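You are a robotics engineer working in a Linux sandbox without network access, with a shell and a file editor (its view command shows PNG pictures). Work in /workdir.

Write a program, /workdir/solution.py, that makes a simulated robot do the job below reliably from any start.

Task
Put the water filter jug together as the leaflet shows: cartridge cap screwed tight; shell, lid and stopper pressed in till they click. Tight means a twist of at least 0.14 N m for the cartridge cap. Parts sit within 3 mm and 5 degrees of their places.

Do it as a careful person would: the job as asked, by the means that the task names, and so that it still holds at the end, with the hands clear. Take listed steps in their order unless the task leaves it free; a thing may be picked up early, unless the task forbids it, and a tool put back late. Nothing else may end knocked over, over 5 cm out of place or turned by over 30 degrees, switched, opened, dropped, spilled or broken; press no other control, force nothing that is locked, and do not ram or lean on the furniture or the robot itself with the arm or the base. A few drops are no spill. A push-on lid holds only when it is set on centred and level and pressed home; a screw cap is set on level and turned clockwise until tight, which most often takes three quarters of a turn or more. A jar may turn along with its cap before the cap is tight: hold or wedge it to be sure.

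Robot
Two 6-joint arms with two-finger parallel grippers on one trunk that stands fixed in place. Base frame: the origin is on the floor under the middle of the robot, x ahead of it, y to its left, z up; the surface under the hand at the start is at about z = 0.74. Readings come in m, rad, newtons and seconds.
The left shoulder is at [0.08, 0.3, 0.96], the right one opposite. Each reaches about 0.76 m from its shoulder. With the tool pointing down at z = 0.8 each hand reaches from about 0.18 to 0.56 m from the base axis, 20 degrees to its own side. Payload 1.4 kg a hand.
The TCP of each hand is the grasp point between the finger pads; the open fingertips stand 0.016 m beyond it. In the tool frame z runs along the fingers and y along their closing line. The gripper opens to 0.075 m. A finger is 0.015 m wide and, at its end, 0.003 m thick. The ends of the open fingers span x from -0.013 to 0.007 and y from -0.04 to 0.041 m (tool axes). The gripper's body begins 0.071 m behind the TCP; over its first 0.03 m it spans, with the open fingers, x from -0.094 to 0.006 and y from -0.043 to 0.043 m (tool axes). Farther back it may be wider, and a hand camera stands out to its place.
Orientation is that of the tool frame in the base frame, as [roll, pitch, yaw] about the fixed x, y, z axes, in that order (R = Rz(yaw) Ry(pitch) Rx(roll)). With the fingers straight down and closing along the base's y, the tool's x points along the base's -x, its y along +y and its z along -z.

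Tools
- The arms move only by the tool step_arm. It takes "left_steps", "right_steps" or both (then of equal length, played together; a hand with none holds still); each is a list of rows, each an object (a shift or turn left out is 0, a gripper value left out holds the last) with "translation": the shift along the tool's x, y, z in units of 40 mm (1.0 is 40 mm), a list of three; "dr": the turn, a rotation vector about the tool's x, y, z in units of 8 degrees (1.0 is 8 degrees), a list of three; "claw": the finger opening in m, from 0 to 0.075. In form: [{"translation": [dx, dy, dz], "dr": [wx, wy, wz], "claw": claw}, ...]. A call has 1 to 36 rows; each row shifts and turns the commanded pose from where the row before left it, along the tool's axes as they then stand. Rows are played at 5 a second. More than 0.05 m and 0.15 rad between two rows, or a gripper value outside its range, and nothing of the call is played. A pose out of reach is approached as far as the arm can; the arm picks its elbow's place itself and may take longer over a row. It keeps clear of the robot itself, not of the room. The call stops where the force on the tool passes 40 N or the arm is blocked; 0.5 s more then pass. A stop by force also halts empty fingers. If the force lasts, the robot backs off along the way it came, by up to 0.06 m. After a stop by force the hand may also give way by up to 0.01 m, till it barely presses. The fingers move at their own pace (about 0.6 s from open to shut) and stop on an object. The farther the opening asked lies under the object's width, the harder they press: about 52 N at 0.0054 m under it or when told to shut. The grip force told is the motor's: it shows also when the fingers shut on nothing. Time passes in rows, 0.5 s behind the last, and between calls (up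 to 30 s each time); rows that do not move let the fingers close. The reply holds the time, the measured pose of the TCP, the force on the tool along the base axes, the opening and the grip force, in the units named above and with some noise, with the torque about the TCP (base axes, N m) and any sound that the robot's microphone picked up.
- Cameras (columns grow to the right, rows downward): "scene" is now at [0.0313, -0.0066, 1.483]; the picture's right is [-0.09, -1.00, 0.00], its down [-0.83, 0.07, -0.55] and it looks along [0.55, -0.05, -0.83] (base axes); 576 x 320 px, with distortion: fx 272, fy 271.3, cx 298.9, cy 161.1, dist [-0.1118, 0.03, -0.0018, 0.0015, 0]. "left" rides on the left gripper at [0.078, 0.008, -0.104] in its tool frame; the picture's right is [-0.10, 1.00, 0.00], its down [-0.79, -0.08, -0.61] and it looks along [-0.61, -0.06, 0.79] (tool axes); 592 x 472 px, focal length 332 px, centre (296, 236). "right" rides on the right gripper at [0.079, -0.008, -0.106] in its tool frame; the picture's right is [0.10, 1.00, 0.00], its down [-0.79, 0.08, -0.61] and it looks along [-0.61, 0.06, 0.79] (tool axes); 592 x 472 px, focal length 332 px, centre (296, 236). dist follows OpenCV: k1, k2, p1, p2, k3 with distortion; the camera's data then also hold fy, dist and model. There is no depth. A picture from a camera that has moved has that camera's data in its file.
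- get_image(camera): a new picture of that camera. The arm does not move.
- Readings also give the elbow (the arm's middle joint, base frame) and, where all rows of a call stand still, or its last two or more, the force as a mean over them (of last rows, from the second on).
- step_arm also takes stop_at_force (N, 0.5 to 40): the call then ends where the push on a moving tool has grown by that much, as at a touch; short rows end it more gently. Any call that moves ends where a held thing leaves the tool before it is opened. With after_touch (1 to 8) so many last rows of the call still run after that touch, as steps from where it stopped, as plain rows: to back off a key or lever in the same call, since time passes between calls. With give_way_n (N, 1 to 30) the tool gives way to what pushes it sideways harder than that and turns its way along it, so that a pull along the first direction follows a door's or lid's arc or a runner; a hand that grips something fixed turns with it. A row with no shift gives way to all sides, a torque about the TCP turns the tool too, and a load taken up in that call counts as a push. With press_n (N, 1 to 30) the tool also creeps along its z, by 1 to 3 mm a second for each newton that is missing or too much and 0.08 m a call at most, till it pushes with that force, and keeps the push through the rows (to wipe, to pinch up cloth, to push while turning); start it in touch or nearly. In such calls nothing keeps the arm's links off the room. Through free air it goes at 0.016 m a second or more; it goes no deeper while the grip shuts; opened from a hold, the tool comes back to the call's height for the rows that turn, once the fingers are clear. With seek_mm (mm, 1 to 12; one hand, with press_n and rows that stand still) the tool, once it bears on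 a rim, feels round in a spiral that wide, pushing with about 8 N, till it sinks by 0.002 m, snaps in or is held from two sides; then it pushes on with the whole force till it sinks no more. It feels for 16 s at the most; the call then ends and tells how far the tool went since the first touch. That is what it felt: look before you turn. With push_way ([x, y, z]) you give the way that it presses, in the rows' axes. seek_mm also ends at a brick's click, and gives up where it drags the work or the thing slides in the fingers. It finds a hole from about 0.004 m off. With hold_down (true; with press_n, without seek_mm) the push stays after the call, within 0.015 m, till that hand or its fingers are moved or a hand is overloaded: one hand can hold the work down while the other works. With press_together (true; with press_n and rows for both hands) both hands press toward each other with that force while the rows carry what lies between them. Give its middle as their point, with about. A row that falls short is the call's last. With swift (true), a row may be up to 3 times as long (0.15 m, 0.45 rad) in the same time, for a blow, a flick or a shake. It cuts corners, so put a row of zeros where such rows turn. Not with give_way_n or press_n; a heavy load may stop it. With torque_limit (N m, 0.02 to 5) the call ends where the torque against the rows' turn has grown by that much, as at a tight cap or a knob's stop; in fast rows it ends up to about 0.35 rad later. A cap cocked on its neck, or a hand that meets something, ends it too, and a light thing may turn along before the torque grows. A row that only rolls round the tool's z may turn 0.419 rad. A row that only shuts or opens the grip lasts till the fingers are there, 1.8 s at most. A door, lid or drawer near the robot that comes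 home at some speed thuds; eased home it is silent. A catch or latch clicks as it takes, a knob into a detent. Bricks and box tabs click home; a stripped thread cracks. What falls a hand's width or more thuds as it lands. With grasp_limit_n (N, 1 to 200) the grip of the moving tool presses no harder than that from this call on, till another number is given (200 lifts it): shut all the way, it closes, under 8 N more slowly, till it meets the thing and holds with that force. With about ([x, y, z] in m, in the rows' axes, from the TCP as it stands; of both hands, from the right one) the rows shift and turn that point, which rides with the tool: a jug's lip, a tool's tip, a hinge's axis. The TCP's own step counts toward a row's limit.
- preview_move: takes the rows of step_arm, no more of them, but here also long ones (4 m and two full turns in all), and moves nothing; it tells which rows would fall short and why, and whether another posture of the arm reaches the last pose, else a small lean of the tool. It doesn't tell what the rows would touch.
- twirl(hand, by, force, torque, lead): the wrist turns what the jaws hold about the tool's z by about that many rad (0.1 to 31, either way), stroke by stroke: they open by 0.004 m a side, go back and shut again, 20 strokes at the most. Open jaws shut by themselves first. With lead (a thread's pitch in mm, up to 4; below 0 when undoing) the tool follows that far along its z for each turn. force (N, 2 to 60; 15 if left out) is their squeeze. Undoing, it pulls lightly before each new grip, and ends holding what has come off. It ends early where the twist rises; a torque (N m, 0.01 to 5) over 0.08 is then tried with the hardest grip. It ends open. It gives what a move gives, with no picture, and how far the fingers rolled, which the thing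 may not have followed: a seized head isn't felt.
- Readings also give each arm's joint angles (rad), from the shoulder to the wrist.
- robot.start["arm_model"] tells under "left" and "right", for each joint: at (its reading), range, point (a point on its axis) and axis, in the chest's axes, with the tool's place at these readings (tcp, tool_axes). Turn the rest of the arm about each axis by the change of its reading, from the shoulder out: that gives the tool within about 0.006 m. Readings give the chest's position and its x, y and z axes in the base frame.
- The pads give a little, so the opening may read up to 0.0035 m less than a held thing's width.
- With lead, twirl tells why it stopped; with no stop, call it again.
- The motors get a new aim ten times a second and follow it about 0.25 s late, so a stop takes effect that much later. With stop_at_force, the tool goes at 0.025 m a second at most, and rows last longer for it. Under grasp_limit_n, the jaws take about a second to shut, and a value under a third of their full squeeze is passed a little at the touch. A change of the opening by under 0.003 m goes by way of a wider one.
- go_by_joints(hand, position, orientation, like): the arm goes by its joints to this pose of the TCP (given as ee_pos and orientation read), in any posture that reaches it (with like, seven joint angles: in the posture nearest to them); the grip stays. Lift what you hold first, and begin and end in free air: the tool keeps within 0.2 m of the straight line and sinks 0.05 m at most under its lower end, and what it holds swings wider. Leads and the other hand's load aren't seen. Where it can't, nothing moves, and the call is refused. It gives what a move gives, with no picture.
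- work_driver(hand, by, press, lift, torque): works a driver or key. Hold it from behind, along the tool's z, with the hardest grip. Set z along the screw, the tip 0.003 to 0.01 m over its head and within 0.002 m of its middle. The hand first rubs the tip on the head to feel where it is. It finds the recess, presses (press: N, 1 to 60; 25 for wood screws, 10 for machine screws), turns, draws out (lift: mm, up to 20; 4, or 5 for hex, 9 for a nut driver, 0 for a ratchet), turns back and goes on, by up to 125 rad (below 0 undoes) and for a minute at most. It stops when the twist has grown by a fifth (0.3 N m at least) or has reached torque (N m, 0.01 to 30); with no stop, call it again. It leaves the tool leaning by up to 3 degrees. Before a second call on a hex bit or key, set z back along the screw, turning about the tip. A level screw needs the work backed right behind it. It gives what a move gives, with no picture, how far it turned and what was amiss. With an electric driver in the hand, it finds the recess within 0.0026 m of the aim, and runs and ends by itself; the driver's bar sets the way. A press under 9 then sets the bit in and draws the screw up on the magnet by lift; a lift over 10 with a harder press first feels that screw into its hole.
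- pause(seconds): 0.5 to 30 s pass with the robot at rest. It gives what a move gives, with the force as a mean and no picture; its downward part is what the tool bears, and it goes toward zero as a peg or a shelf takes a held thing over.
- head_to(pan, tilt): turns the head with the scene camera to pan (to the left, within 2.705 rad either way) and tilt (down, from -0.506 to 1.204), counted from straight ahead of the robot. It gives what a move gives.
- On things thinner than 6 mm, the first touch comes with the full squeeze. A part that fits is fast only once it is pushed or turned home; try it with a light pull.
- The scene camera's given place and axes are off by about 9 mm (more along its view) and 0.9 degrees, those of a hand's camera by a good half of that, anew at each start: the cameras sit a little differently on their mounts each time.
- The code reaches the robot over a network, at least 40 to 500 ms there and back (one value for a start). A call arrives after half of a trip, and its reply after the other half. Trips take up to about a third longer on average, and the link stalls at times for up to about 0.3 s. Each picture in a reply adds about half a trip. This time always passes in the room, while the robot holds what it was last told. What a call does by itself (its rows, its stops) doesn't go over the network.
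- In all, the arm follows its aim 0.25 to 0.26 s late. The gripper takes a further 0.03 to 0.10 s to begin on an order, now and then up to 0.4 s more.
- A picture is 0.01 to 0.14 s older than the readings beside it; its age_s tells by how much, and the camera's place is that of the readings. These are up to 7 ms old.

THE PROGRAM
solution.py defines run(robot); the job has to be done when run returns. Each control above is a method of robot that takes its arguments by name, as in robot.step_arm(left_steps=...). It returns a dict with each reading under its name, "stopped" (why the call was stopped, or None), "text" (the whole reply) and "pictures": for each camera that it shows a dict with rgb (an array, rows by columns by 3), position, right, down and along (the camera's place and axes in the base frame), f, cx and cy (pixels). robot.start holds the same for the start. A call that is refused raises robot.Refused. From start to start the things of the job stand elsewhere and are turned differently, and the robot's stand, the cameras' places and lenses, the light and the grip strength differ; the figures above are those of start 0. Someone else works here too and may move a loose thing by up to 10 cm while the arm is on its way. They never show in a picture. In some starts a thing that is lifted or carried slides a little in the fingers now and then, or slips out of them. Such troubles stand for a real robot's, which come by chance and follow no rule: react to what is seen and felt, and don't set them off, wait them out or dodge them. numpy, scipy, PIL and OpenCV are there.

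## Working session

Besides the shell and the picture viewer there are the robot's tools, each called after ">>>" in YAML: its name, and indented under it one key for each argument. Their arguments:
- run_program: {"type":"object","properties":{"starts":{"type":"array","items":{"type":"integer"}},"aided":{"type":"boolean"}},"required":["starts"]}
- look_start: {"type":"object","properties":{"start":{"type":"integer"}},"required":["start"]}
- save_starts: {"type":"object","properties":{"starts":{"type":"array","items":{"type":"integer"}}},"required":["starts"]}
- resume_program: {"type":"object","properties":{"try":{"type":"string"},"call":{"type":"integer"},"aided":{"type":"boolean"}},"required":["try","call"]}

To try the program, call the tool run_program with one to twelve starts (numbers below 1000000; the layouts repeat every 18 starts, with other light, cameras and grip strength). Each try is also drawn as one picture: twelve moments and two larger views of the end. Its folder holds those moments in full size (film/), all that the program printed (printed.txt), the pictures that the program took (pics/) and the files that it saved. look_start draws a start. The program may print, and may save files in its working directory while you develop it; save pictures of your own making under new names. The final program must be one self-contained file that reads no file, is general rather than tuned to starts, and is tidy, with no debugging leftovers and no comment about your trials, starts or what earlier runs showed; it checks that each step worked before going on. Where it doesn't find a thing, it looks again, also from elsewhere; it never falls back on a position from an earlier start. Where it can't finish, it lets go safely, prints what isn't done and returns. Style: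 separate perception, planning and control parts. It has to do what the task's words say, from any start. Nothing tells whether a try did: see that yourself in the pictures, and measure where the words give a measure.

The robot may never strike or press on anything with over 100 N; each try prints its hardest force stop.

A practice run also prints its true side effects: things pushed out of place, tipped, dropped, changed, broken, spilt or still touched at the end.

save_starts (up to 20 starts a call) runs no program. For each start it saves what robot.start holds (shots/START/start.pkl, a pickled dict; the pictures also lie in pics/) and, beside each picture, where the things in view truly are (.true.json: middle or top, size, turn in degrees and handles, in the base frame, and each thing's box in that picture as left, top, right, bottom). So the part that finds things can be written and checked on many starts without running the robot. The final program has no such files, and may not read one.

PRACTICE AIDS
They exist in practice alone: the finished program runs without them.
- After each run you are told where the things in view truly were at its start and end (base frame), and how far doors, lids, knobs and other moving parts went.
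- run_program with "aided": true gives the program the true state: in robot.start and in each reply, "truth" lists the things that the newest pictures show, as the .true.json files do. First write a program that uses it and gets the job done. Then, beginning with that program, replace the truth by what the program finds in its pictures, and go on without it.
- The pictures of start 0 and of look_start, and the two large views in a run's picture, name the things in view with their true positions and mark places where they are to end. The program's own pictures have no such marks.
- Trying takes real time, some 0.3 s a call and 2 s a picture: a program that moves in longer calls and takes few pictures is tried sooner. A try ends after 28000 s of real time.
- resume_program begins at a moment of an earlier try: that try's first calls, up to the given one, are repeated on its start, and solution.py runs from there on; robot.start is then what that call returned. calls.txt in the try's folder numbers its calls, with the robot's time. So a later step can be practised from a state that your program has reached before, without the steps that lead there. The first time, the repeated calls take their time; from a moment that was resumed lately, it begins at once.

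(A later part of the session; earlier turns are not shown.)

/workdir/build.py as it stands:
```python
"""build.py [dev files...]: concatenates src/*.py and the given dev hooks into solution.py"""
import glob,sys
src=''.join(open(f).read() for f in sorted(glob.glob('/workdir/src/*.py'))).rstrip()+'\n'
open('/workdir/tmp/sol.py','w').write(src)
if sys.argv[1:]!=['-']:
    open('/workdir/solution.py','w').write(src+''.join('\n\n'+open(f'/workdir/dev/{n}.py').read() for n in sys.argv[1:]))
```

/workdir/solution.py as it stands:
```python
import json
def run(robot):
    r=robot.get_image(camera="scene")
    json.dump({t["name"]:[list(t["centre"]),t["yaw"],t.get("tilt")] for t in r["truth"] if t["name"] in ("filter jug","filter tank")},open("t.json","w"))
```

```bash
cd /workdir; python build.py; cat src/00_geometry.py src/10_parts.py
```

```text
import cv2
import numpy as np
from scipy.spatial.transform import Rotation


class Trouble(Exception):
    """A step did not work."""


# ======================================================================================
# Geometry
# ======================================================================================

UP = np.array([0.0, 0.0, 1.0])
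DEG = np.pi / 180
MM = 0.001


def unit(v):
    v = np.asarray(v, float)
    return v / np.maximum(np.linalg.norm(v, axis=-1, keepdims=True), 1e-12)


def norm(v):
    return float(np.linalg.norm(v))


def flat(v):
    """The horizontal part of a vector."""
    return np.array([v[0], v[1], 0.0])


def heading(angle):
    return np.array([np.cos(angle), np.sin(angle), 0.0])


def tilted(tilt, azimuth):
    return np.sin(tilt) * heading(azimuth) + np.cos(tilt) * UP


def directions(spacing):
    """Directions all over the sphere, about an angle apart."""
    return [tilted(tilt, azimuth) for tilt in np.linspace(0, np.pi, 1 + round(np.pi / spacing))
            for azimuth in np.linspace(0, 2 * np.pi, max(1, round(2 * np.pi * np.sin(tilt) / spacing)), endpoint=False)]


def bearing(v):
    return float(np.arctan2(v[1], v[0]))


def wrap(angle):
    return (angle + np.pi) % (2 * np.pi) - np.pi


def angle_between(a, b):
    return float(np.arccos(np.clip(unit(a) @ unit(b), -1, 1)))


def rot(vector):
    return cv2.Rodrigues(np.array(vector, float))[0]


def rotvec(matrix):
    return Rotation.from_matrix(matrix).as_rotvec()


def rot_x(a):
    return rot([a, 0, 0])


def rot_y(a):
    return rot([0, a, 0])


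def rot_z(a):
    return rot([0, 0, a])


def swing(a, b):
    """The shortest rotation that takes direction a to direction b."""
    axis = np.cross(a, b)
    if norm(axis) < 1e-9:
        axis = across(a)[0]
    return rot(unit(axis) * angle_between(a, b))


def across(axis, toward=(1.0, 0.13, 0.07)):
    """Two unit vectors square to an axis, the first as near to `toward` as can be."""
    first = unit(np.asarray(toward) - axis * (axis @ toward) + 1e-9)
    return first, np.cross(axis, first)


def box_distance(points, middle, size):
    beyond = np.abs(points - np.asarray(middle)) - np.asarray(size) / 2
    return np.linalg.norm(beyond.clip(0), axis=-1) + beyond.max(-1).clip(None, 0)


class Pose:
    """A rigid frame: rotation R and origin p."""

    def __init__(self, R=np.eye(3), p=(0, 0, 0)):
        self.R, self.p = np.array(R, float), np.array(p, float)

    def __matmul__(self, other):
        return Pose(self.R @ other.R, self.R @ other.p + self.p)

    def apply(self, points):
        return np.asarray(points) @ self.R.T + self.p

    def inverse(self):
        return Pose(self.R.T, -self.R.T @ self.p)

    def shifted(self, by):
        return Pose(self.R, self.p + by)

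    def turned(self, R, about):
        return Pose(R @ self.R, about + R @ (self.p - about))

    def toward(self, other, share):
        turn = rot(rotvec(other.R @ self.R.T) * share)
        return Pose(turn @ self.R, self.p + share * (other.p - self.p))

    def gap(self, other):
        """Distance and angle to another frame."""
        return norm(other.p - self.p), norm(rotvec(self.R.T @ other.R))


# ======================================================================================
# The parts
# ======================================================================================

class Shape:
    """A body of revolution. The profile lists (radius, height) in mm: out along the underside,
    up the outer wall and back in over the top. A third entry of 0 marks a corner that shows no line."""

    def __init__(self, name, colour, profile):
        self.name, self.colour = name, colour
        self.corners = np.array([c[:2] for c in profile], float) * MM
        self.sharp = np.array([c[0] > 0 and c[2:] != (0,) for c in profile])
        self.ends = np.roll(self.corners, -1, axis=0)
        self.normals = unit((self.ends - self.corners)[:, ::-1] * [1, -1])
        self.radius, self.height = self.corners.max(axis=0)


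class Body:
    """A shape at a place: the middle of its underside and the direction of its axis. A held one also has a grip."""

    def __init__(self, shape, foot, axis=UP, grip=None):
        self.shape, self.foot, self.axis, self.grip = shape, np.array(foot, float), unit(axis), grip

    def at(self, height):
        return self.foot + height * self.axis

    @property
    def centre(self):
        return self.at(self.shape.height / 2)

    @property
    def top(self):
        return self.at(self.shape.height)

    @property
    def tilt(self):
        return angle_between(self.axis, UP)

    def moved(self, pose):
        return Body(self.shape, pose.apply(self.foot), pose.R @ self.axis, self.grip)

    def shifted(self, by):
        return self.moved(Pose(p=by))

    def distance(self, points):
        """How far points are from the body; below zero inside it. Far points get a quick lower bound."""
        local = points - self.foot
        z = local @ self.axis
        r = np.sqrt(np.maximum(np.einsum("ij,ij->i", local, local) - z * z, 0))
        half = self.shape.height / 2
        distance = np.hypot((r - self.shape.radius).clip(0), (np.abs(z - half) - half).clip(0))
        near = distance < 0.025
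        if near.any():
            side = self.shape.ends - self.shape.corners
            offset = np.c_[r[near], z[near]][:, None] - self.shape.corners
            share = ((offset * side).sum(2) / (side ** 2).sum(1)).clip(0, 1)
            gaps = np.linalg.norm(offset - share[..., None] * side, axis=2)
            spans = (offset[..., 1] > 0) != (offset[..., 1] > side[:, 1])
            beyond = (offset[..., 1] * side[:, 0] - offset[..., 0] * side[:, 1]) * side[:, 1] > 0
            distance[near] = gaps.min(1) * (1 - 2 * ((spans & beyond).sum(1) % 2))
        return distance

    def extent(self):
        """The heights of the body's lowest and highest points."""
        r, z = self.shape.corners.T
        middle, spread = self.foot[2] + z * self.axis[2], r * np.sin(self.tilt)
        return (middle - spread).min(), (middle + spread).max()

    def rims(self):
        """Points all round each corner of the profile."""
        e1, e2 = across(self.axis)
        phi = np.linspace(0, 2 * np.pi, 24, endpoint=False)[:, None, None]
        r, z = self.shape.corners.T[:, :, None]
        return (self.foot + z * self.axis + r * (np.cos(phi) * e1 + np.sin(phi) * e2)).reshape(-1, 3)

    def crossings(self, eye, rays):
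        """Where rays from the eye cross each face, twice at most: multiples of the rays, infinite where they don't."""
        start = eye - self.foot
        z0, dz = start @ self.axis, (rays @ self.axis)[:, None]
        side0, side = start - z0 * self.axis, rays - dz * self.axis
        a, b, c = (side ** 2).sum(1)[:, None], (side @ side0)[:, None], side0 @ side0
        (r1, h1), (r2, h2) = self.shape.corners.T, self.shape.ends.T
        level = np.abs(h2 - h1) < 1e-6
        slope = (r2 - r1) / np.where(level, 1, h2 - h1)
        r0, dr = r1 + slope * (z0 - h1), slope * dz
        qa, qb, qc = a - dr * dr, b - r0 * dr, c - r0 * r0
        with np.errstate(all="ignore"):
            t = (-qb + np.sqrt(qb * qb - qa * qc) * [[[-1]], [[1]]]) / qa
            h = z0 + t * dz
            hits = np.where(~level & (t > 0) & ((h - h1) * (h - h2) <= 0), t, np.inf)
            t = (h1 - z0) / dz
            r = np.sqrt(a * t * t + 2 * b * t + c)
            hits[0] = np.where(level & (t > 0) & ((r - r1) * (r - r2) <= 0), t, hits[0])
        return hits

    def cast(self, eye, rays):
        """Where rays from the eye first meet the body: multiples of each ray, and the normals there."""
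        hits = self.crossings(eye, rays).min(0)
        t, normal = hits.min(1), self.shape.normals[hits.argmin(1)]
        local = eye + np.where(np.isfinite(t), t, 0)[:, None] * rays - self.foot
        return t, normal[:, :1] * unit(local - np.outer(local @ self.axis, self.axis)) + normal[:, 1:] * self.axis

    def lines(self, eye, spacing):
        """Points along the rims and the flanks seen from the eye, with tangents and outward directions."""
        shape = self.shape
        e1, e2 = across(self.axis, eye - self.foot)
        eye_r, eye_z = (eye - self.foot) @ e1, (eye - self.foot) @ self.axis
        rows = []
        for i, ((r, z), (r2, z2), (nr, nz)) in enumerate(zip(shape.corners, shape.ends, shape.normals)):
            if shape.sharp[i]:
                phi = np.linspace(-np.pi, np.pi, max(10, int(2 * np.pi * r / spacing)), endpoint=False)
                out = unit(shape.normals[i] + shape.normals[i - 1])
                rows.append(np.c_[phi, np.tile([r, z, *out, 0], (len(phi), 1))])
            count = int(np.hypot(r2 - r, z2 - z) / spacing + 0.3)
            cosine = (nr * r - nz * (eye_z - z)) / (nr * eye_r) if nr > 0.5 else 1
            if count and abs(cosine) < 1:
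                s = (np.arange(count) + 0.5) / count
                for phi in (np.arccos(cosine), -np.arccos(cosine)):
                    rows.append(np.c_[np.full(count, phi), r + s * (r2 - r), z + s * (z2 - z),
                                      np.tile([nr, nz, 1], (count, 1))])
        phi, r, z, nr, nz, flank = np.vstack(rows).T[:, :, None]
        radial = np.cos(phi) * e1 + np.sin(phi) * e2
        tangent = np.where(flank > 0, nr * self.axis - nz * radial, np.cos(phi) * e2 - np.sin(phi) * e1)
        return self.foot + r * radial + z * self.axis, tangent, nr * radial + nz * self.axis


def centred(shape, centre, axis):
    return Body(shape, centre - unit(axis) * shape.height / 2, axis)


def turned_over(body):
    return Body(body.shape, body.top, -body.axis)


def rod(name, colour, start, end, radius):
    length = norm(end - start) / MM
    return Body(Shape(name, colour, [(0, 0), (radius / MM, 0, 0), (radius / MM, length, 0), (0, length)]), start, end - start)


class Jug(Body):
    """The jug, with the direction in which its handle points. The spout is opposite."""

    HANDLE = MM * np.array([[(66, 31), (91, 41)], [(100.5, 52), (104.5, 132)], [(93, 146), (68, 147)]])
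    # The angles from the handle's direction at which a sight finds both flanks free of the handle and the spout.
    CLEAR_SIGHTS = DEG * np.array([-135, -120, -28, -14, 0, 14, 28, 120, 135, 180])

    def __init__(self, foot, axis, handle):
        super().__init__(JUG, foot, axis)
        self.handle = across(self.axis, handle)[0]

    def moved(self, pose):
        return Jug(pose.apply(self.foot), pose.R @ self.axis, pose.R @ self.handle)

    def pieces(self):
        """The jug itself and the three bars of its handle."""
        ends = self.foot + self.HANDLE @ np.array([self.handle, self.axis])
        return [self] + [rod("handle", "blue", start, end, 7.7 * MM) for start, end in ends]

    def distance(self, points):
        local = (points - self.foot) @ np.c_[(*across(self.axis, self.handle), self.axis)]
        return np.min([super().distance(points), box_distance(local, (0.087, 0, 0.089), (0.05, 0.016, 0.132)),
                       box_distance(local, (-0.069, 0, 0.11), (0.016, 0.024, 0.12))], axis=0)

    def lines(self, eye, spacing):
        lines = super().lines(eye, spacing)
        round_there = (lines[0] - self.foot) @ self.handle > -0.05
        return [column[round_there] for column in lines]


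class Grip:
    """A way to pinch a part, in mm and degrees.

    width: the thickness between the pads.
    height: the height on the part to which the fingertips reach.
    leans: the angles that the fingers may make with the part's axis. Without them, the middle of the pads
        is at that height, and the fingers may come from any side.
    wall: the radius of the wall, if only that is pinched.
    lengthwise: whether the pads are on the part's two ends instead."""

    def __init__(self, width, height, leans=None, wall=0, lengthwise=False):
        self.width, self.height, self.wall, self.lengthwise = width * MM, height * MM, wall * MM, lengthwise
        self.any_side = leans is None
        self.leans = np.array(leans or range(-180, 180, 15)) * DEG
        self.opening = min(MAX_OPENING, self.width + 0.03)


class Part(Shape):
    """A shape that is to be fitted, with what it takes to handle it, in mm and degrees.

    seat, mouth, release: heights over the fitted tank's underside of the part's own underside when it
        is home, of the rim that it has to pass, and of its underside when the fingers let go.
    grips: first the one with which it is fitted, then those with which it can be moved or turned over.
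    leans: the least and the most that the fingers may lean from the axis at the jug, to keep clear of the tank and see it.
    rests, rights: the tilts at which it can lie on a table, and some from which it rights itself.
    press: the finger opening with which it is pressed till it, or what is under it, clicks."""

    def __init__(self, name, colour, profile, seat, mouth, release, grips, leans, rests, rights, press=None):
        super().__init__(name, colour, profile)
        self.seat, self.mouth, self.release = seat * MM, mouth * MM, release * MM
        self.grips, self.leans = grips, np.array(leans) * DEG
        self.rests, self.rights = np.array(rests) * DEG, np.array(rights) * DEG
        self.press = None if press is None else press * MM


MAX_OPENING = 0.075
FROM_ABOVE = (-50, -45, -40, -30, -15, 0, 10, 15, 20, 25, 30, 35, 40, 45, 50, 55)
OVER_A_DISC = (*FROM_ABOVE, 60, 70)
OVER_AN_END = (-70, -60, *OVER_A_DISC)
FROM_BELOW = (125, 135, 145, 160, 180, 200, 215, 225, 235)

JUG = Shape("jug", "glass", [(0, 0), (52, 0, 0), (61.1, 3.7), (64.5, 170), (61.8, 170), (58.4, 5.5, 0), (0, 5.5)])
TANK = Part("tank", "white",
            [(26.3, 2.2, 0), (50, 0, 0), (55.1, 4.2), (58.3, 50), (67, 50), (67, 53), (57.5, 53), (58, 72), (55.3, 72),
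             (52.6, 4.5, 0), (26.3, 3)],
            seat=0, mouth=50, release=0, grips=(Grip(3, 58.5, FROM_ABOVE, wall=56.5), Grip(29.5, 14, FROM_BELOW, wall=41)),
            leans=(-25, 45), rests=(0, 75, 180), rights=(30,))
SHELL = Part("cartridge shell", "blue",
             [(0, 0), (24.2, 0.6), (25.4, 3, 0), (25.3, 37.8), (31, 37.8), (31, 41.8), (25.3, 41.8), (25.4, 75), (22.6, 75),
              (22.6, 3, 0), (0, 3)],
             seat=-34.3, mouth=3, release=-24, grips=(Grip(50.6, 57, OVER_AN_END), Grip(62, 39.8)),
             leans=(-18, 38), rests=(0, 81, 180), rights=(12,), press=44)
BLOCK = Part("carbon block", "black",
             [(0, 0), (21, 0.8), (21.1, 2, 0), (21.1, 60, 0), (21, 61.1), (0, 62)],
             seat=-30.3, mouth=41, release=-1, grips=(Grip(42, 44, OVER_AN_END), Grip(42, 31), Grip(62, 31, [0], lengthwise=True)),
             leans=(-25, 45), rests=(0, 90), rights=(12,))
SCREEN = Part("screen", "white",
              [(0, 0), (20.8, 0, 0), (21.3, 0.4), (21.3, 2.5), (5.8, 2.5), (5.8, 17.9, 0), (5.4, 18.9), (0, 19)],
              seat=32, mouth=41, release=32.5, grips=(Grip(11.4, 7, OVER_A_DISC), Grip(42.6, 1.2)),
              leans=(-25, 45), rests=(0, 134), rights=(25, 55))
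CAP = Part("cartridge cap", "white",
           [(0, 23, 0), (26.7, 23, 0), (26.7, 0), (30.05, 0), (30.15, 23.7, 0), (29.5, 25), (0, 26.7)],
           seat=30.5, mouth=41, release=35, grips=(Grip(59, 10.5, OVER_AN_END), Grip(59, 13)),
           leans=(-16, 36), rests=(0, 90, 180), rights=(30,), press=20)
LID = Part("lid", "blue",
           [(18.4, 10.9), (52.2, 7.9, 0), (52.2, 0), (54.4, 0), (54.4, 8.9), (60, 8.9), (60, 11.8), (42, 13.4, 0), (22.4, 14.5),
            (22.4, 28), (18.4, 28)],
           seat=64.7, mouth=72, release=65, grips=(Grip(43.8, 17, OVER_A_DISC), Grip(2.5, 6, FROM_BELOW, wall=53.3)),
           leans=(21, 45), rests=(0, 180), rights=(25, 72), press=36)
STOPPER = Part("stopper", "white",
               [(0, 0), (16.5, 0), (16.5, 9.8), (22, 9.8), (21.8, 12.3), (8.8, 12.7), (8.8, 27, 0), (8.3, 28.6), (0, 28.6)],
               seat=83.4, mouth=92.7, release=84, grips=(Grip(17.6, 15.5, OVER_A_DISC), Grip(44, 11)),
               leans=(-25, 45), rests=(0, 61, 129), rights=(20, 42), press=0)
PARTS = (TANK, SHELL, BLOCK, SCREEN, CAP, LID, STOPPER)  # in the leaflet's order
CLICKING = (SHELL, LID, STOPPER)
TANK_OVER_JUG = 0.120

TABLE_Z = 0.74
BOARD_SIZE = np.array([0.22, 0.66, 0.016])
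BOARD_Z = TABLE_Z + BOARD_SIZE[2]
```

```bash
cd /workdir; cat src/20_vision.py
```

```text
# ======================================================================================
# Perception: fitting outlines to pictures
# ======================================================================================

PAINT = {"white": (200, 202, 200), "blue": (55, 105, 185), "black": (40, 40, 42)}
GROUND_PAINT = (125.0, 95.0, 60.0)
GLASS_STEP = (-1.3, 0.0, 1.3)  # a wall of the jug makes things bluer; a step longer than 1 lets fainter edges count
# One finger's outline as its hand's camera sees it, in tool axes, y counted from the pad.
FINGER = MM * np.array([(3.2, 25.2, -60.2), (5.6, 23.3, -49.4), (5.5, 7.5, -11.4), (5.3, 2.6, 16.3),
                        (3.9, 0.3, 16.8), (-8.6, -0.4, 12.9), (-55.4, 2.5, -40.2)])


def sample(image, xy):
    """Bilinear look-up of an image at pixel positions of shape (n, m, 2)."""
    xy = xy.astype(np.float32)
    return cv2.remap(image, xy[..., 0], xy[..., 1], cv2.INTER_LINEAR, borderMode=cv2.BORDER_REPLICATE)


def ramp(value, low, high):
    return np.clip((value - low) / (high - low), 0, 1)


def camera_of(picture):
    axes = np.c_[picture["right"], picture["down"], picture["along"]]
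    return Pose(Rotation.from_matrix(axes).as_matrix(), picture["position"])


def finger_outlines(opening):
    return [(FINGER + [0, opening / 2, 0]) * [1, side, 1] for side in (1, -1)]


class View:
    """A picture freed of distortion, with its camera's frame."""

    def __init__(self, picture, camera=None, zoom=1):
        self.camera = camera or camera_of(picture)
        self.f = zoom * float(picture["f"])
        self.middle = zoom * np.array([picture["cx"], picture["cy"]]) - 0.5
        self.rgb = np.asarray(picture["rgb"], np.float32)
        if "dist" in picture:
            lens = np.array([[picture["f"], 0, picture["cx"] - 0.5], [0, picture["fy"], picture["cy"] - 0.5], [0, 0, 1]])
            ideal = np.array([[self.f, 0, self.middle[0]], [0, self.f, self.middle[1]], [0, 0, 1]])
            size = (zoom * self.rgb.shape[1], zoom * self.rgb.shape[0])
            maps = cv2.initUndistortRectifyMap(lens, np.array(picture["dist"], float), None, ideal, size, cv2.CV_32FC1)
            self.rgb = cv2.remap(self.rgb, *maps, cv2.INTER_CUBIC, borderMode=cv2.BORDER_REPLICATE).clip(0, 255)
        elif zoom != 1:
            self.rgb = cv2.resize(self.rgb, None, fx=zoom, fy=zoom, interpolation=cv2.INTER_CUBIC).clip(0, 255)
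        self.smooth = cv2.GaussianBlur(self.rgb, (0, 0), 0.6)
        self.brightness = np.median(self.rgb[::8, ::8].mean(2)) + 10
        self.gx = cv2.Scharr(self.smooth, -1, 1, 0) / 32
        self.gy = cv2.Scharr(self.smooth, -1, 0, 1) / 32
        self.free = np.zeros(self.rgb.shape[:2], np.uint8)
        self.free[3:-3, 3:-3] = 1
        self._coarse = None

    def project(self, points):
        local = (np.asarray(points) - self.camera.p) @ self.camera.R
        return self.middle + self.f * local[..., :2] / np.maximum(local[..., 2:], 0.005)

    def rays(self, pixels):
        xy = (np.asarray(pixels, float) - self.middle) / self.f
        return np.concatenate([xy, np.ones_like(xy[..., :1])], -1) @ self.camera.R.T

    def on_level(self, pixels, z):
        """The points at height z that these pixels show."""
        rays = self.rays(pixels)
        return self.camera.p + rays * (z - self.camera.p[2]) / np.minimum(rays[..., 2:], -1e-3)

    def shows(self, pixels):
        x, y = np.rint(pixels).astype(int).T
        return self.free[np.clip(y, 0, len(self.free) - 1), np.clip(x, 0, self.free.shape[1] - 1)] > 0

    def overlap(self, a, b):
        """Whether two bodies may overlap in the picture."""
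        sights = [body.centre - self.camera.p for body in (a, b)]
        sizes = [np.hypot(body.shape.radius, body.shape.height / 2) / norm(sight) for body, sight in zip((a, b), sights)]
        return angle_between(*sights) < np.arcsin(np.minimum(sizes, 1)).sum()

    def cover(self, points, margin=3):
        """Leaves out the area that a polygon in space hides."""
        polygon = [np.rint(self.project(points)).astype(np.int32)]
        cv2.fillPoly(self.free, polygon, 0)
        cv2.polylines(self.free, polygon, True, 0, 2 * margin + 1)

    def cover_gripper(self, tool, opening):
        for finger in finger_outlines(opening):
            self.cover(tool.apply(finger))
        self.cover(tool.apply([(5 * MM, y, z) for y, z in ((-0.1, -0.057), (0.1, -0.057), (0.1, -0.1), (-0.1, -0.1))]))

    def normals(self, points, tangents):
        along = unit(self.project(points + 1e-4 * tangents) - self.project(points))
        return along[:, ::-1] * [1, -1]

    def slopes(self, points, normals):
        """How far each point's image moves along its normal, per metre that the point moves."""
        local = (points - self.camera.p) @ self.camera.R
        depth = local[:, 2:]
        return (self.f / depth * np.c_[normals, -(normals * local[:, :2] / depth).sum(1)]) @ self.camera.R.T

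    def paint(self, pixels, bodies):
        """The colours that the bodies, lit from above, should have at these pixels."""
        rays = self.rays(pixels)
        depth, colour = np.full(len(rays), np.inf), np.tile(GROUND_PAINT, (len(rays), 1))
        for body in bodies:
            t, normal = body.cast(self.camera.p, rays)
            nearer = t < depth
            depth[nearer] = t[nearer]
            colour[nearer] = (0.6 + 0.4 * normal[nearer, 2:]) * PAINT[body.shape.colour]
        return colour

    def edges(self, pixels, normals, contrast, reach):
        """For each outline point: how far along its normal the best fitting edge lies, and how clear it is."""
        steps = np.arange(-2 * reach - 1, 2 * reach + 1.01, 0.5)
        xy = pixels[:, None] + steps[:, None] * normals[:, None]
        gx, gy = sample(self.gx, xy), sample(self.gy, xy)
        nx, ny = normals.T[:, :, None, None].astype(np.float32)
        crossing, along = gx * nx + gy * ny, gx * ny - gy * nx
        size = np.sqrt(np.einsum("ijk,ijk->ij", crossing, crossing))
        level = 1.2 + 0.02 * sample(self.smooth, xy[:, ::3]).mean(axis=(1, 2))[:, None]
        level /= np.linalg.norm(contrast, axis=1, keepdims=True).clip(1)
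        clear = np.maximum(size - 1.5 * np.sqrt(np.einsum("ijk,ijk->ij", along, along)), 0) / level
        clear = clear ** 2 / (1 + clear ** 2) * (0.8 + 0.2 * np.tanh(clear / 6))
        clear *= np.einsum("ijk,ik->ij", crossing, contrast.astype(np.float32)) >= -0.1 * size
        before, here, after = size[:, :-2], size[:, 1:-1], size[:, 2:]
        clear = clear[:, 1:-1] * ((here >= before) & (here > after))
        offset = steps[1:-1] + 0.25 * np.clip((after - before) / np.maximum(2 * here - before - after, 1e-6), -1, 1)
        pick = np.arange(len(pixels)), (clear * np.exp(-0.5 * (offset / reach) ** 2)).argmax(1)
        return offset[pick], clear[pick]

    def coarse(self):
        """Colour gradients at half size, scaled by the brightness around them, in a blank frame."""
        if self._coarse is None:
            small = cv2.pyrDown(self.rgb)
            scale = self.free[::2, ::2, None] / (48 + cv2.blur(small.mean(2), (7, 7))[..., None])
            self._coarse = [np.pad(scale * cv2.Scharr(small, -1, *d), ((80, 80), (80, 80), (0, 0))) for d in ((1, 0), (0, 1))]
        return self._coarse


def outline(view, bodies, others=(), pitch=3.0):
    """The visible edge points of bodies, their tangents, and the colour step expected across each."""
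    eye = view.camera.p
    solid = [b for b in (*bodies, *others) if b.shape.colour in PAINT]
    pieces = []
    for body in bodies:
        points, tangents, outward = body.lines(eye, pitch * norm(body.centre - eye) / view.f)
        near = [other for other in solid if view.overlap(body, other)]
        seen = view.shows(view.project(points))
        for other in near:
            seen[seen] = other.crossings(eye, points[seen] + 0.15 * MM * outward[seen] - eye).min((0, 2)) > 1
        points, tangents = points[seen], tangents[seen]
        pixels, normals = view.project(points), view.normals(points, tangents)
        if body.shape.colour in PAINT:
            before, after = np.split(view.paint(np.vstack([pixels - 0.5 * normals, pixels + 0.5 * normals]), near), 2)
            pieces.append((points, tangents, unit(after - before) * (np.linalg.norm(after - before, axis=1)[:, None] > 18)))
        else:
            before, after = (np.isfinite(body.crossings(eye, view.rays(pixels + s * normals))).sum((0, 2)) for s in (-0.5, 0.5))
            edge = before != after
            pieces.append((points[edge], tangents[edge], np.outer(np.sign(after - before)[edge], GLASS_STEP)))
    return [np.vstack(column) for column in zip(*pieces)]


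def shares(pixels):
    """Weights by which outline points that fall on the same spot count as one."""
    _, spot, crowd = np.unique(pixels // 2.5 @ [1, 10000], return_inverse=True, return_counts=True)
    return 1 / crowd[spot]


def robust_step(jacobian, offset, clear, reach, stiffness, so_far):
    """One step of a reweighted least-squares fit to edges under a prior. Also gives each point's agreement."""
    step = np.zeros(len(so_far))
    for _ in range(4):
        weighted = jacobian.T * (clear / (1 + ((offset - jacobian @ step) / (0.5 * reach)) ** 2) ** 1.5)
        step = np.linalg.solve(weighted @ jacobian + stiffness, weighted @ offset - stiffness @ so_far)
    return step, clear * np.exp(-0.5 * ((offset - jacobian @ step) / 0.8) ** 2)


def refine(view, bodies, others=(), reaches=(4, 3, 2, 1.5, 1, 1), place_sd=0.03, axis_sd=0.1, by_colour=True):
    """Moves bodies as one until their outline lies on the picture's edges: on those of the expected colours, or on any.
    Gives the match, 0 to 1, and them."""
    pivot, total, moved = bodies[0].centre, np.zeros(6), list(bodies)
    stiffness = 4 * np.diag(np.r_[np.ones(3) * place_sd, np.ones(3) * axis_sd] ** -2)
    for reach in reaches:
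        points, tangents, contrast = outline(view, moved, others)
        if len(points) < 15:
            return 0.0, moved
        normals = view.normals(points, tangents)
        offset, clear = view.edges(view.project(points), normals, contrast * by_colour, reach)
        slope = view.slopes(points, normals)
        jacobian = np.c_[slope, np.cross(points - moved[0].centre, slope)]
        step, agreement = robust_step(jacobian, offset, clear, reach, stiffness, total)
        total += step
        moved = [b.moved(Pose().turned(rot(total[3:]), pivot).shifted(total[:3])) for b in bodies]
    weights = shares(view.project(points))
    return float(agreement @ weights / (weights.sum() + 5)), moved


def slide(view, bodies, others, window, count=3):
    """Slides the bodies' outline over a window of the picture. Gives the best scores with the bodies moved there."""
    points, tangents, contrast = outline(view, bodies, others, 5.0)
    if len(points) < 12:
        return []
    keep = slice(None, None, 1 + len(points) // 160)
    cells = np.rint(view.project(points[keep]) / 2).astype(int) + 80
    normals = view.normals(points[keep], tangents[keep])
    half = int(np.clip(window / 2, 2, 78))
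    score = np.zeros((2 * half + 1, 2 * half + 1), np.float32)
    for (x, y), (nx, ny), step in zip(cells, normals.astype(np.float32), contrast[keep].astype(np.float32)):
        gx, gy = (g[y - half:y + half + 1, x - half:x + half + 1] for g in view.coarse())
        crossing, along = gx * nx + gy * ny, gx * ny - gy * nx
        size = np.einsum("ijk,ijk->ij", crossing, crossing)
        score += (crossing @ step >= 0) * size / (1 / max(1, step @ step) + size + 6 * np.einsum("ijk,ijk->ij", along, along))
    ys, xs = np.nonzero(score >= cv2.dilate(score, np.ones((5, 5))))
    eye, centre, found = view.camera.p, bodies[0].centre, []
    for i in np.argsort(-score[ys, xs])[:count]:
        ray = view.rays(view.project(centre) + 2.0 * np.array([xs[i] - half, ys[i] - half]))
        shift = ray * ((centre - eye) @ view.camera.R[:, 2]) + eye - centre
        found.append((float(score[ys[i], xs[i]]) / (len(cells) + 3), [b.shifted(shift) for b in bodies]))
    return found


def best_first(scored):
    return sorted(scored, key=lambda entry: -entry[0])


def likeness(view, bodies, others):
    """1 if the picture has the first body's colour where that body should show, and down to a half if it hasn't."""
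    body, eye = bodies[0], view.camera.p
    middle, rim = view.project(body.centre), view.project(body.rims()[::5])
    pixels = np.vstack([middle + share * (rim - middle) for share in (0.4, 0.85)])
    rays = view.rays(pixels)
    depth = body.cast(eye, rays)[0]
    seen = view.shows(pixels) & np.isfinite(depth)
    for other in (*bodies[1:], *others):
        if other.shape.colour in PAINT and view.overlap(body, other):
            seen &= other.cast(eye, rays)[0] > depth
    if seen.mean() < 0.1:
        return 1.0
    colours = sample(view.smooth, pixels[None, seen])[0] + 10
    blueness, light = np.median(colours[:, 2] / colours[:, 0]), np.median(colours.mean(1)) / view.brightness
    alike = {"white": ramp(blueness, 0.62, 0.76) * ramp(blueness, 1.7, 1.35) * ramp(light, 0.4, 0.6),
             "blue": ramp(blueness, 1.0, 1.25), "black": ramp(light, 1.2, 0.9)}
    return 0.5 + 0.5 * float(alike.get(body.shape.colour, 1))


def locate(view, bodies, others=(), radius=0.015, axis_sd=0.1):
    """Finds bodies, as one, within a radius of where they are expected. Gives the match and them."""
    def ranked(fits):
        return best_first((score * (likeness(view, moved, others) if radius > 0.01 else 1), moved) for score, moved in fits)

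    sight = bodies[0].centre - view.camera.p
    steps = int(np.clip(radius / (0.03 * norm(sight)), 1, 4))
    trials = []
    for depth in np.linspace(-0.8, 0.8, 2 * steps + 1) * radius:
        trials += slide(view, [b.shifted(unit(sight) * depth) for b in bodies], others, view.f * radius / norm(sight))
    starts = [bodies] + [moved for _, moved in ranked(trials)[:4]]
    _, found = ranked(refine(view, start, others, axis_sd=axis_sd) for start in starts)[0]
    return ranked(refine(view, found, others, (*wider, 1.5, 1, 1), axis_sd=axis_sd) for wider in ((), (9, 6, 4, 3, 2)))[0]


def locate_thoroughly(view, bodies, others, radius):
    """Finds bodies whose outline is faint or mostly hidden. That easily misleads, so several leans are tried."""
    leans = [Pose().turned(rot(3 * DEG * axis), bodies[0].centre) for axis in np.vstack([np.zeros(3), np.eye(2, 3), -np.eye(2, 3)])]
    return best_first(locate(view, [body.moved(lean) for body in bodies], others, radius, 0.06) for lean in leans)[0]


def calibrate_mount(shots, stated):
    """Where a hand's camera truly sits in the tool frame, from (picture, opening) pairs that show the fingers."""
    views = [View(picture) for picture, _ in shots]
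    models = []
    for _, opening in shots:
        rows = [(a + s * (b - a), side * unit(b - a))
                for side, finger in zip((1, -1), finger_outlines(opening))
                for a, b, count in zip(finger, finger[1:], (6, 24, 10, 2, 5, 24))
                for s in (np.arange(count) + 1.5) / (count + 2)]
        models.append([np.array(column) for column in zip(*rows)])
    stiffness = np.diag([0.004 ** -2] * 3 + [0.006 ** -2] * 3)

    def fit(error, reaches):
        for reach in reaches:
            terms = []
            for view, (points, tangents) in zip(views, models):
                view.camera = Pose(rot(error[3:]) @ stated.R, stated.p + error[:3])
                pixels, normals = view.project(points), view.normals(points, tangents)
                offset, clear = view.edges(pixels, normals, np.full((len(points), 3), -0.58), reach)
                slope = view.slopes(points, normals)
                terms.append((-np.c_[slope, np.cross(points - view.camera.p, slope)], offset, clear * view.shows(pixels)))
            step, agreement = robust_step(*map(np.concatenate, zip(*terms)), reach, stiffness, error)
            error = error + step
        return float(agreement.mean()), error

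    starts = [np.r_[stated.R @ shift, 0, 0, 0] for shift in 0.008 * np.vstack([np.zeros(3), np.eye(3), -np.eye(3)])]
    _, error = best_first(fit(start, (12, 10, 8, 6, 4, 3, 2)) for start in starts)[0]
    match, error = fit(error, (2, 1.5, 1, 1, 1))
    return match, Pose(rot(error[3:]) @ stated.R, stated.p + error[:3])
```

```bash
cd /workdir; cat src/30_scene.py src/35_survey.py
```

```text
# ======================================================================================
# Perception: what is known of the table
# ======================================================================================

# The robot's shoulder plate, mast and arm pedestals: the middle and the size of each.
TRUNK = (((0.04, 0, 0.827), (0.29, 0.87, 0.06)), ((0, 0, 1.2), (0.1, 0.1, 0.7)),
         ((0.06, 0.3, 0.92), (0.12, 0.12, 0.16)), ((0.06, -0.3, 0.92), (0.12, 0.12, 0.16)))
BACKDROP = 0.22  # from the board's middle to the leaflet and the baskets, which lean away
SEEN, SEEN_AGAIN = 0.42, 0.32  # the least match at which a part counts as found, and as found where it is expected


def on_jug(body):
    return body.centre[2] > BOARD_Z + 0.11


class Scene:
    """The board, the jug on it, the parts that lie about and those that are in the jug, in the base frame."""

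    def __init__(self, board, eye):
        self.board = board  # the middle of its upper face
        self.eye = eye  # the place of the head's camera
        self.jug = Jug(board.p, UP, -board.R[:, 1])
        self.loose, self.inserted = {}, []
        self.ruled_out = []  # parts, each with a spot where a close look did not find it

    def shift(self, by):
        self.board, self.eye, self.jug = self.board.shifted(by), self.eye + by, self.jug.shifted(by)
        self.loose = {part: body.shifted(by) for part, body in self.loose.items()}

    def seated(self, part, height=None):
        """A part on the jug's axis: at its seat, or at another height over the tank's underside."""
        return Body(part, self.jug.at(TANK_OVER_JUG + (part.seat if height is None else height)))

    def bodies(self, ignore=()):
        everything = [self.jug, *self.loose.values(), *map(self.seated, self.inserted)]
        return [body for body in everything if body.shape not in ignore]

    def beside_board(self, points):
        """How far points are from the board, seen from above; below zero over it."""
        return box_distance(self.board.inverse().apply(points)[..., :2], 0, BOARD_SIZE[:2])

    def distance(self, points, ignore=(), ground=True):
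        """How far points are from the nearest thing."""
        local = self.board.inverse().apply(points)
        distances = [box_distance(points, *box) for box in TRUNK] + [0.9 * (BACKDROP - local[:, 0] + 0.45 * local[:, 2])]
        if ground:
            distances += [points[:, 2] - TABLE_Z, box_distance(local, -BOARD_SIZE[2] / 2 * UP, BOARD_SIZE)]
        return np.min(distances + [body.distance(points) for body in self.bodies(ignore)], axis=0)

    def may_hold(self, part, spot):
        """Whether a part could lie at a spot on the table."""
        x, y, _ = self.board.inverse().apply(spot)
        return (-0.21 < x < BACKDROP and abs(y) < 0.58 and norm(flat(spot - self.jug.foot)) > 0.05 + 0.7 * part.radius
                and all(other is not part or norm(flat(spot - place)) > 0.025 for other, place in self.ruled_out))

    def supports(self, body):
        """Whether a body lies on the table or on something there, short of the backdrop, as far as a hand can tell."""
        gaps = [other.distance(body.rims()).min() for other in self.bodies([body.shape])]
        height = body.foot[2] - self.lying(body.shape, body.centre, body.axis).foot[2]
        return (height < 0.035 or min(gaps) < 0.015) and self.board.inverse().apply(body.centre)[0] < BACKDROP

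    def lying(self, part, spot, axis):
        """A part with its middle over a spot: at rest on the board, or else touching the table."""
        body = centred(part, flat(spot), axis)
        at_rest = np.abs(part.rests - body.tilt).min() < DEG
        on_board = self.beside_board(spot) < (0.4 if at_rest else -1) * part.radius
        return body.shifted(((BOARD_Z if on_board else TABLE_Z) - body.extent()[0]) * UP)

    def settled(self, body, guess):
        """A body that a hand has seen, freed of that hand's errors: at rest, and in the line in which the head saw it.
        One that lies on something else stays as it was seen."""
        rest = min(body.shape.rests, key=lambda tilt: abs(tilt - body.tilt))
        axis = tilted(rest, bearing(body.axis)) if abs(rest - body.tilt) < 6 * DEG else body.axis
        grounded = self.lying(body.shape, body.centre, axis)
        if self.distance(grounded.rims(), [body.shape], ground=False).min() < 0 and body.foot[2] > grounded.foot[2] + 0.008:
            return body
        if norm(flat(body.centre - guess.centre)) > 0.025:
            return grounded
        body, sight = self.lying(body.shape, guess.centre, axis), guess.centre - self.eye
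        return body.shifted(flat(sight) * (body.centre - guess.centre)[2] / sight[2])

    def in_place(self, body):
        """Whether a part is where it is to be let go in the jug, or lower."""
        part, seat = body.shape, self.seated(body.shape)
        return (norm(flat(body.centre - seat.centre)) < 6 * MM and body.tilt < 6 * DEG
                and body.foot[2] - seat.foot[2] < min(part.release - part.seat, 0.012) + 4 * MM)

    def likely_axes(self, part, spot):
        """The ways in which a part tends to lie at a spot: upright, propped on the board's edge, or on its side."""
        axes = [UP]
        if abs(self.beside_board(spot)) < part.radius + 0.02:
            outward = [self.beside_board(spot + step) - self.beside_board(spot - step) for step in 0.005 * np.eye(3)]
            steepest = np.arctan(1.3 * BOARD_SIZE[2] / part.radius)
            axes += [tilted(share * steepest, bearing(outward)) for share in (0.55, 0.95)]
        for tilt in part.rests[1:]:
            axes += [tilted(tilt, azimuth) for azimuth in np.arange(0, 360 if tilt < 3 else 1, 20) * DEG]
        return axes

    def free_spots(self, part, margin, apart=0.07):
        """Spots on the board, or on the table next to it, with a margin of room around the part."""
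        grid = np.array([(x, y, 0.02) for x in np.arange(-0.15, 0.081, 0.01) for y in np.arange(-0.46, 0.461, 0.02)])
        spots = self.board.apply(grid)
        room = np.minimum(self.distance(spots, [part], ground=False), np.linalg.norm(spots - self.jug.foot, axis=1) - JUG.radius)
        spare = np.minimum(room - margin, np.abs(self.beside_board(spots)) - margin / 8) - part.radius
        chosen = []
        for i in np.argsort(-spare):
            if spare[i] > 0 and all(norm(spots[i] - other) > apart for other in chosen):
                chosen.append(spots[i])
        return chosen


def fits_from(view, starts, others, radius, count):
    """Slides each of several bodies over the picture, and fits the most promising. Gives their matches and them."""
    trials = []
    for body in starts:
        for score, (moved,) in slide(view, [body], others, view.f * radius / norm(body.centre - view.camera.p), 1):
            trials.append((score * likeness(view, [moved], others), moved))
    fits = [locate(view, [start], others, 0.014, 0.2) for _, start in best_first(trials)[:count]]
    return [(match, turned_over(body) if body.shape is BLOCK and body.axis[2] < 0 else body) for match, (body,) in fits]


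def mistaken(view, body):
    """Whether the screen's disc shows no holes, or the stopper's shows some."""
    if body.shape not in (SCREEN, STOPPER) or angle_between(body.axis, view.camera.p - body.centre) > 65 * DEG:
        return False
    (e1, e2), (turn, radius) = across(body.axis), np.linspace((0, 0.011), (6 * np.pi, 0.018), 120).T[:, :, None]
    level = body.shape.corners[body.shape.corners[:, 0] > 0.02, 1].max()
    grey = sample(view.smooth, view.project(body.at(level) + radius * (np.cos(turn) * e1 + np.sin(turn) * e2))[None])[0].mean(1)
    return (np.percentile(np.abs(np.diff(grey)), 70) > 0.07 * grey.mean()) != (body.shape is SCREEN)


def merit(view, match, body, others):
    """How much of the picture a body explains: a plain outline may match as well as a rich one, but tells less."""
    size = shares(view.project(outline(view, [body], others)[0])).sum()
    return (match - 0.33 - 0.03 * body.tilt - 0.1 * mistaken(view, body)) * size


def most_telling(view, fits, others):
    return max(fits, key=lambda fit: (fit[0] > SEEN, merit(view, *fit, others)), default=(0.0, None))


def recognise(view, scene, guess, radius=0.035):
    """Finds what lies where a part is thought to be: that part or one like it in a likely way, or else that part
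    in any way. Gives the match and the body."""
    def best(fits):
        return most_telling(view, [(match, body) for match, body in fits if body and scene.supports(body)], others)

    def in_likely_ways(part):
        starts = [scene.lying(part, guess.centre, axis) for axis in [guess.axis] + scene.likely_axes(part, guess.centre)]
        return [fit for upright, count in ((True, 2), (False, 4))
                for fit in fits_from(view, [b for b in starts if (b.tilt < 55 * DEG) == upright], others, radius, count)]

    wanted, others, eye = guess.shape, scene.bodies([guess.shape]), view.camera.p
    match, body = best(in_likely_ways(wanted))
    rivals = [fit for part in PARTS if part not in (wanted, *scene.inserted) and part.colour == wanted.colour
              and abs(part.radius - wanted.radius) < 0.01 for fit in in_likely_ways(part) if fit[0] > SEEN + 0.15]
    if match > SEEN:
        rivals = [(score, rival) for score, rival in rivals
                  if angle_between(rival.centre - eye, body.centre - eye) < wanted.radius / norm(body.centre - eye)]
    match, body = best([(match, body), *rivals])
    if match > SEEN + 0.1:
        return match, body
    starts = [scene.lying(wanted, guess.centre, axis).shifted(rise * UP) for axis in directions(18 * DEG) for rise in (0, 0.02)]
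    return best([(match, body), *fits_from(view, starts, scene.bodies(scene.loose), radius, 10)])


def recognise_on_jug(view, scene, part):
    """Finds a part that lies in any way on the jug or in it. Gives the match and the body."""
    stack = [scene.seated(other) for other in scene.inserted] or scene.jug.pieces()
    match, (host, *_) = locate(view, stack, (), 0.03, 0.06)
    if match > 0.2:
        view.camera = view.camera.turned(swing(host.axis, UP), host.foot).shifted(stack[0].foot - host.foot)
    low, high = scene.seated(part).centre, scene.seated(part, max(part.mouth, TANK.height) + 0.01).centre
    centres, fits = np.linspace(low, high, 2 + int(norm(high - low) / 0.018)), []
    for axes in ([UP], directions(22 * DEG)):
        fits += fits_from(view, [centred(part, centre, axis) for centre in centres for axis in axes], stack, 0.05, 6)
    return most_telling(view, fits, stack)


def locate_jug(view, jug, others, radius):
    """Finds the empty jug, if enough of it shows. Gives the match and the tank as it would sit in it."""
    match, pieces = locate_thoroughly(view, jug.pieces(), others, radius)
    shown = shares(view.project(outline(view, pieces, others)[0])).sum()
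    return match * (shown > 60), Body(TANK, pieces[0].at(TANK_OVER_JUG), pieces[0].axis)


def seat_of(view, tank, part, others):
    """Finds a part on the axis of the tank. Gives the match, its height over the tank's underside and its tilt there."""
    starts = [Body(part, tank.at(part.seat + rise), tank.axis) for rise in np.arange(-2, 13, 2) * MM]
    match, (body,) = best_first(refine(view, [start], others, (3, 2, 1.5, 1), (5e-5, 5e-5, 0.01), 0.05) for start in starts)[0]
    return match, float((body.foot - tank.foot) @ tank.axis), angle_between(body.axis, tank.axis)


def tank_offset(view, stack, handle):
    """Finds the tank with what is on it, and the jug's wall below. Gives the match and the tank's offset from the jug's axis."""
    _, stack = locate(view, stack, (), 0.035, 0.05)
    sight = unit(flat(stack[0].foot - view.camera.p))
    shifts = [MM * (farther * sight + higher * UP) for farther in (-8, 0, 8) for higher in (-3, 0, 3)]
    found, stack = best_first(refine(view, [b.shifted(shift) for b in stack], (), (6, 4, 3, 2, 1.5, 1, 1)) for shift in shifts)[0]
    _, stack = refine(view, stack, (), (1.5, 1, 1), by_colour=False)
    tank = stack[0]
    jug = Jug(tank.at(-TANK_OVER_JUG), tank.axis, handle)
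    starts = [jug.shifted(aside * MM * np.cross(UP, sight)) for aside in (-3, -1.5, 0, 1.5, 3)]
    match, (jug,) = best_first(refine(view, [start], stack, (3, 2, 1.5, 1, 1), (0.005, 0.005, 0.001), 0.001) for start in starts)[0]
    return min(found, match), flat(tank.at(TANK.mouth) - jug.top)


class Fix:
    """Where the fitted tank's underside is for one arm, from a look by its hand. The readings misjudge how
    the hand leans, and the upright tank shows by how much."""

    def __init__(self, tool, tank):
        level = swing(tank.axis, UP)
        self.origin = tool.p + level @ (tank.foot - tool.p)
        self.skew = Pose(tool.R.T @ level @ tool.R)

    def expected(self, tool, body):
        """A body counted from the tank's underside, as the hand's camera should find it."""
        return body.shifted(self.origin).moved(tool @ (tool @ self.skew).inverse())

    def place_of(self, tool, held):
        """A part given in the tool frame, counted from the tank's underside."""
        return held.moved(tool @ self.skew).shifted(-self.origin)

    def pose_for(self, near, held, height):
        """The tool pose that puts a held part upright at a height on the tank's axis."""
        return carrying(near @ self.skew, held, Body(held.shape, self.origin + height * UP)) @ self.skew.inverse()


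# ======================================================================================
# Perception: searching a picture by colour
# ======================================================================================

SPOTTED = 0.3  # the least score at which a patch of colour may be a part


class Survey:
    """Finds the board, the jug and the parts in a view by their colours and silhouettes."""

    def __init__(self, view):
        self.view = view
        small = cv2.pyrDown(view.rgb) + 10
        palest = small[small.min(2) >= np.percentile(small.min(2), 96)].mean(0)
        r, g, b = np.moveaxis(small * np.clip(palest.mean() / palest, 0.88, 1.14), 2, 0)
        light = np.percentile(r[r / b >= min(1.4, np.percentile(r / b, 90))], 92)
        blue = ramp(b / r, 0.95, 1.5) * ramp(r / light, 0.75, 0.55)
        tints = {"blue": blue, "yellow": ramp((g - b) / r, 0.27, 0.43) * ramp(r / g, 0.9, 1.0),
                 "white": ramp(b / light, 0.45, 0.8) * ramp(b / r, 0.7, 0.9) * (1 - blue),
                 "black": ramp(r / light, 0.55, 0.35) * ramp(b / r, 1.5, 1.25) * ramp(b / r, 0.6, 0.85)}
        self.tints = {colour: (tint * view.free[::2, ::2]).astype(np.float32) for colour, tint in tints.items()}

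    def board(self):
        """The frame of the board's upper face and its length as seen, or None."""
        yellow = cv2.morphologyEx(self.tints["yellow"], cv2.MORPH_OPEN, np.ones((5, 5)))
        points = self.view.on_level(2 * np.argwhere(yellow > 0.5)[:, ::-1], BOARD_Z)
        if len(points) < 500:
            return None
        board = Pose(p=np.median(points, axis=0))
        for margin in (0.05, 0.05, 0.05, 0.02):
            near = points[box_distance(board.inverse().apply(points), 0, BOARD_SIZE) < margin]
            if len(near) < 500:
                return None
            middle, size, angle = cv2.minAreaRect(near[:, :2].astype(np.float32))
            board = Pose(rot_z(((angle + 45) % 90 - 45) * DEG), (*middle, BOARD_Z))
        return board.shifted((min(size) - BOARD_SIZE[0]) / 2 * board.R[:, 0]), max(size) + 4 * MM

    def silhouettes(self, bodies):
        return [cv2.convexHull(np.rint(8 * self.view.project(body.rims())).astype(np.int32)) for body in bodies]

    def erase(self, bodies):
        """Marks the area of bodies as explained."""
        for body, hull in zip(bodies, self.silhouettes(bodies)):
            cv2.fillConvexPoly(self.tints[body.shape.colour], hull, 0, shift=4)
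            cv2.polylines(self.tints[body.shape.colour], [hull], True, 0, 3, shift=4)

    def match(self, bodies, radius):
        """Shifts bodies of one colour over the table to where that colour fills them and ends at their outline."""
        view, centre = self.view, bodies[0].centre
        scale = view.f / norm(centre - view.camera.p) / 2
        middle, tint = view.project(centre) / 2, self.tints[bodies[0].shape.colour]
        reach, ring = int(radius * scale) + 1, max(2, int(0.008 * scale))
        if np.any(middle < -reach) or np.any(middle > np.add(tint.shape[::-1], reach)) or scale > 1500:
            return 0.0, np.zeros(3)
        hulls = self.silhouettes(bodies)
        low, high = np.vstack(hulls).min((0, 1)) // 16 - ring, np.vstack(hulls).max((0, 1)) // 16 + ring + 2
        fine = np.zeros(4 * (high - low)[::-1], np.float32)
        for hull in hulls:
            cv2.fillConvexPoly(fine, hull - 16 * low + 6, 1, shift=2)
        inside = cv2.resize(fine, None, fx=0.25, fy=0.25, interpolation=cv2.INTER_AREA)
        around = cv2.dilate(inside, cv2.getStructuringElement(cv2.MORPH_ELLIPSE, (2 * ring + 1,) * 2)) - inside
        area = cv2.warpAffine(tint, np.c_[np.eye(2), reach - low], (high - low + 2 * reach).tolist())
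        _, score, _, best = cv2.minMaxLoc(cv2.matchTemplate(area, inside / inside.sum() - around / around.sum(), cv2.TM_CCORR))
        return score, view.on_level(2 * (middle + best - reach), centre[2]) - centre

    def jug(self, scene):
        """The match and the place of the jug, with what is in it, found by its handle."""
        trials = []
        for spot in scene.board.apply([(x, y, 0) for x in (-0.06, 0.06) for y in (-0.18, -0.06, 0.06, 0.18)]):
            for azimuth in np.arange(0, 360, 15) * DEG:
                jug = Jug(spot, UP, heading(azimuth))
                score, shift = self.match(jug.pieces()[1:], 0.065)
                trials.append((score, jug.shifted(shift)))
        fits = []
        for score, jug in best_first(trials)[:12]:
            jug = jug.shifted(self.match(jug.pieces()[1:], 0.015)[1])
            stack = [Body(part, jug.at(TANK_OVER_JUG + part.seat)) for part in scene.inserted]
            match, (jug, *_) = refine(self.view, jug.pieces() + stack, (), (8, 6, 4, 3, 2, 1.5), (0.02, 0.02, 1e-4), (1e-3, 1e-3, 0.2))
            fits.append((match * (score > SPOTTED), Jug(flat(jug.foot) + BOARD_Z * UP, UP, jug.handle)))
        return best_first(fits)[0]

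    def near(self, scene, part, spot):
        """The best score and body for a part that lies close to a spot, in any likely way."""
        trials = []
        for axis in scene.likely_axes(part, spot):
            body = scene.lying(part, spot, axis)
            score, shift = self.match([body], 0.02)
            trials.append((score - 0.04 * body.tilt, body.shifted(shift)))
        return best_first(trials)[0]

    def anywhere(self, scene, part):
        """The best score and body for a part on the table, away from where it is known not to be."""
        trials = []
        for spot in scene.board.apply([(x, y, 0) for x in (-0.15, -0.05, 0.05, 0.15) for y in np.arange(-0.5, 0.51, 0.1)]):
            body = scene.lying(part, spot, UP)
            score, shift = self.match([body], 0.055)
            if scene.may_hold(part, body.centre + shift):
                trials.append((score, body.centre + shift))
        return best_first([(0.0, None)] + [self.near(scene, part, spot) for _, spot in best_first(trials)[:6]])[0]

    def update(self, scene, parts):
        """Brings the places of these loose parts up to date. One that is not seen stays where it was."""
        floor = rod("glare", "white", scene.jug.foot, scene.jug.at(4 * MM), JUG.radius)
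        stack = [scene.seated(part) for part in scene.inserted]
        self.erase([floor, *scene.jug.pieces()[1:], *stack, *(b for b in scene.loose.values() if b.shape not in parts)])
        missing = []
        for part in sorted(parts, key=lambda part: -part.radius):
            score, body = self.near(scene, part, scene.loose[part].centre) if part in scene.loose else (0, None)
            if score > SPOTTED:
                scene.loose[part] = body
                self.erase([body])
            elif not (body and stack and self.view.overlap(stack[0], scene.loose[part])):
                missing.append(part)
        for part in missing:
            score, body = self.anywhere(scene, part)
            if score > SPOTTED:
                scene.loose[part] = body
                self.erase([body])
```

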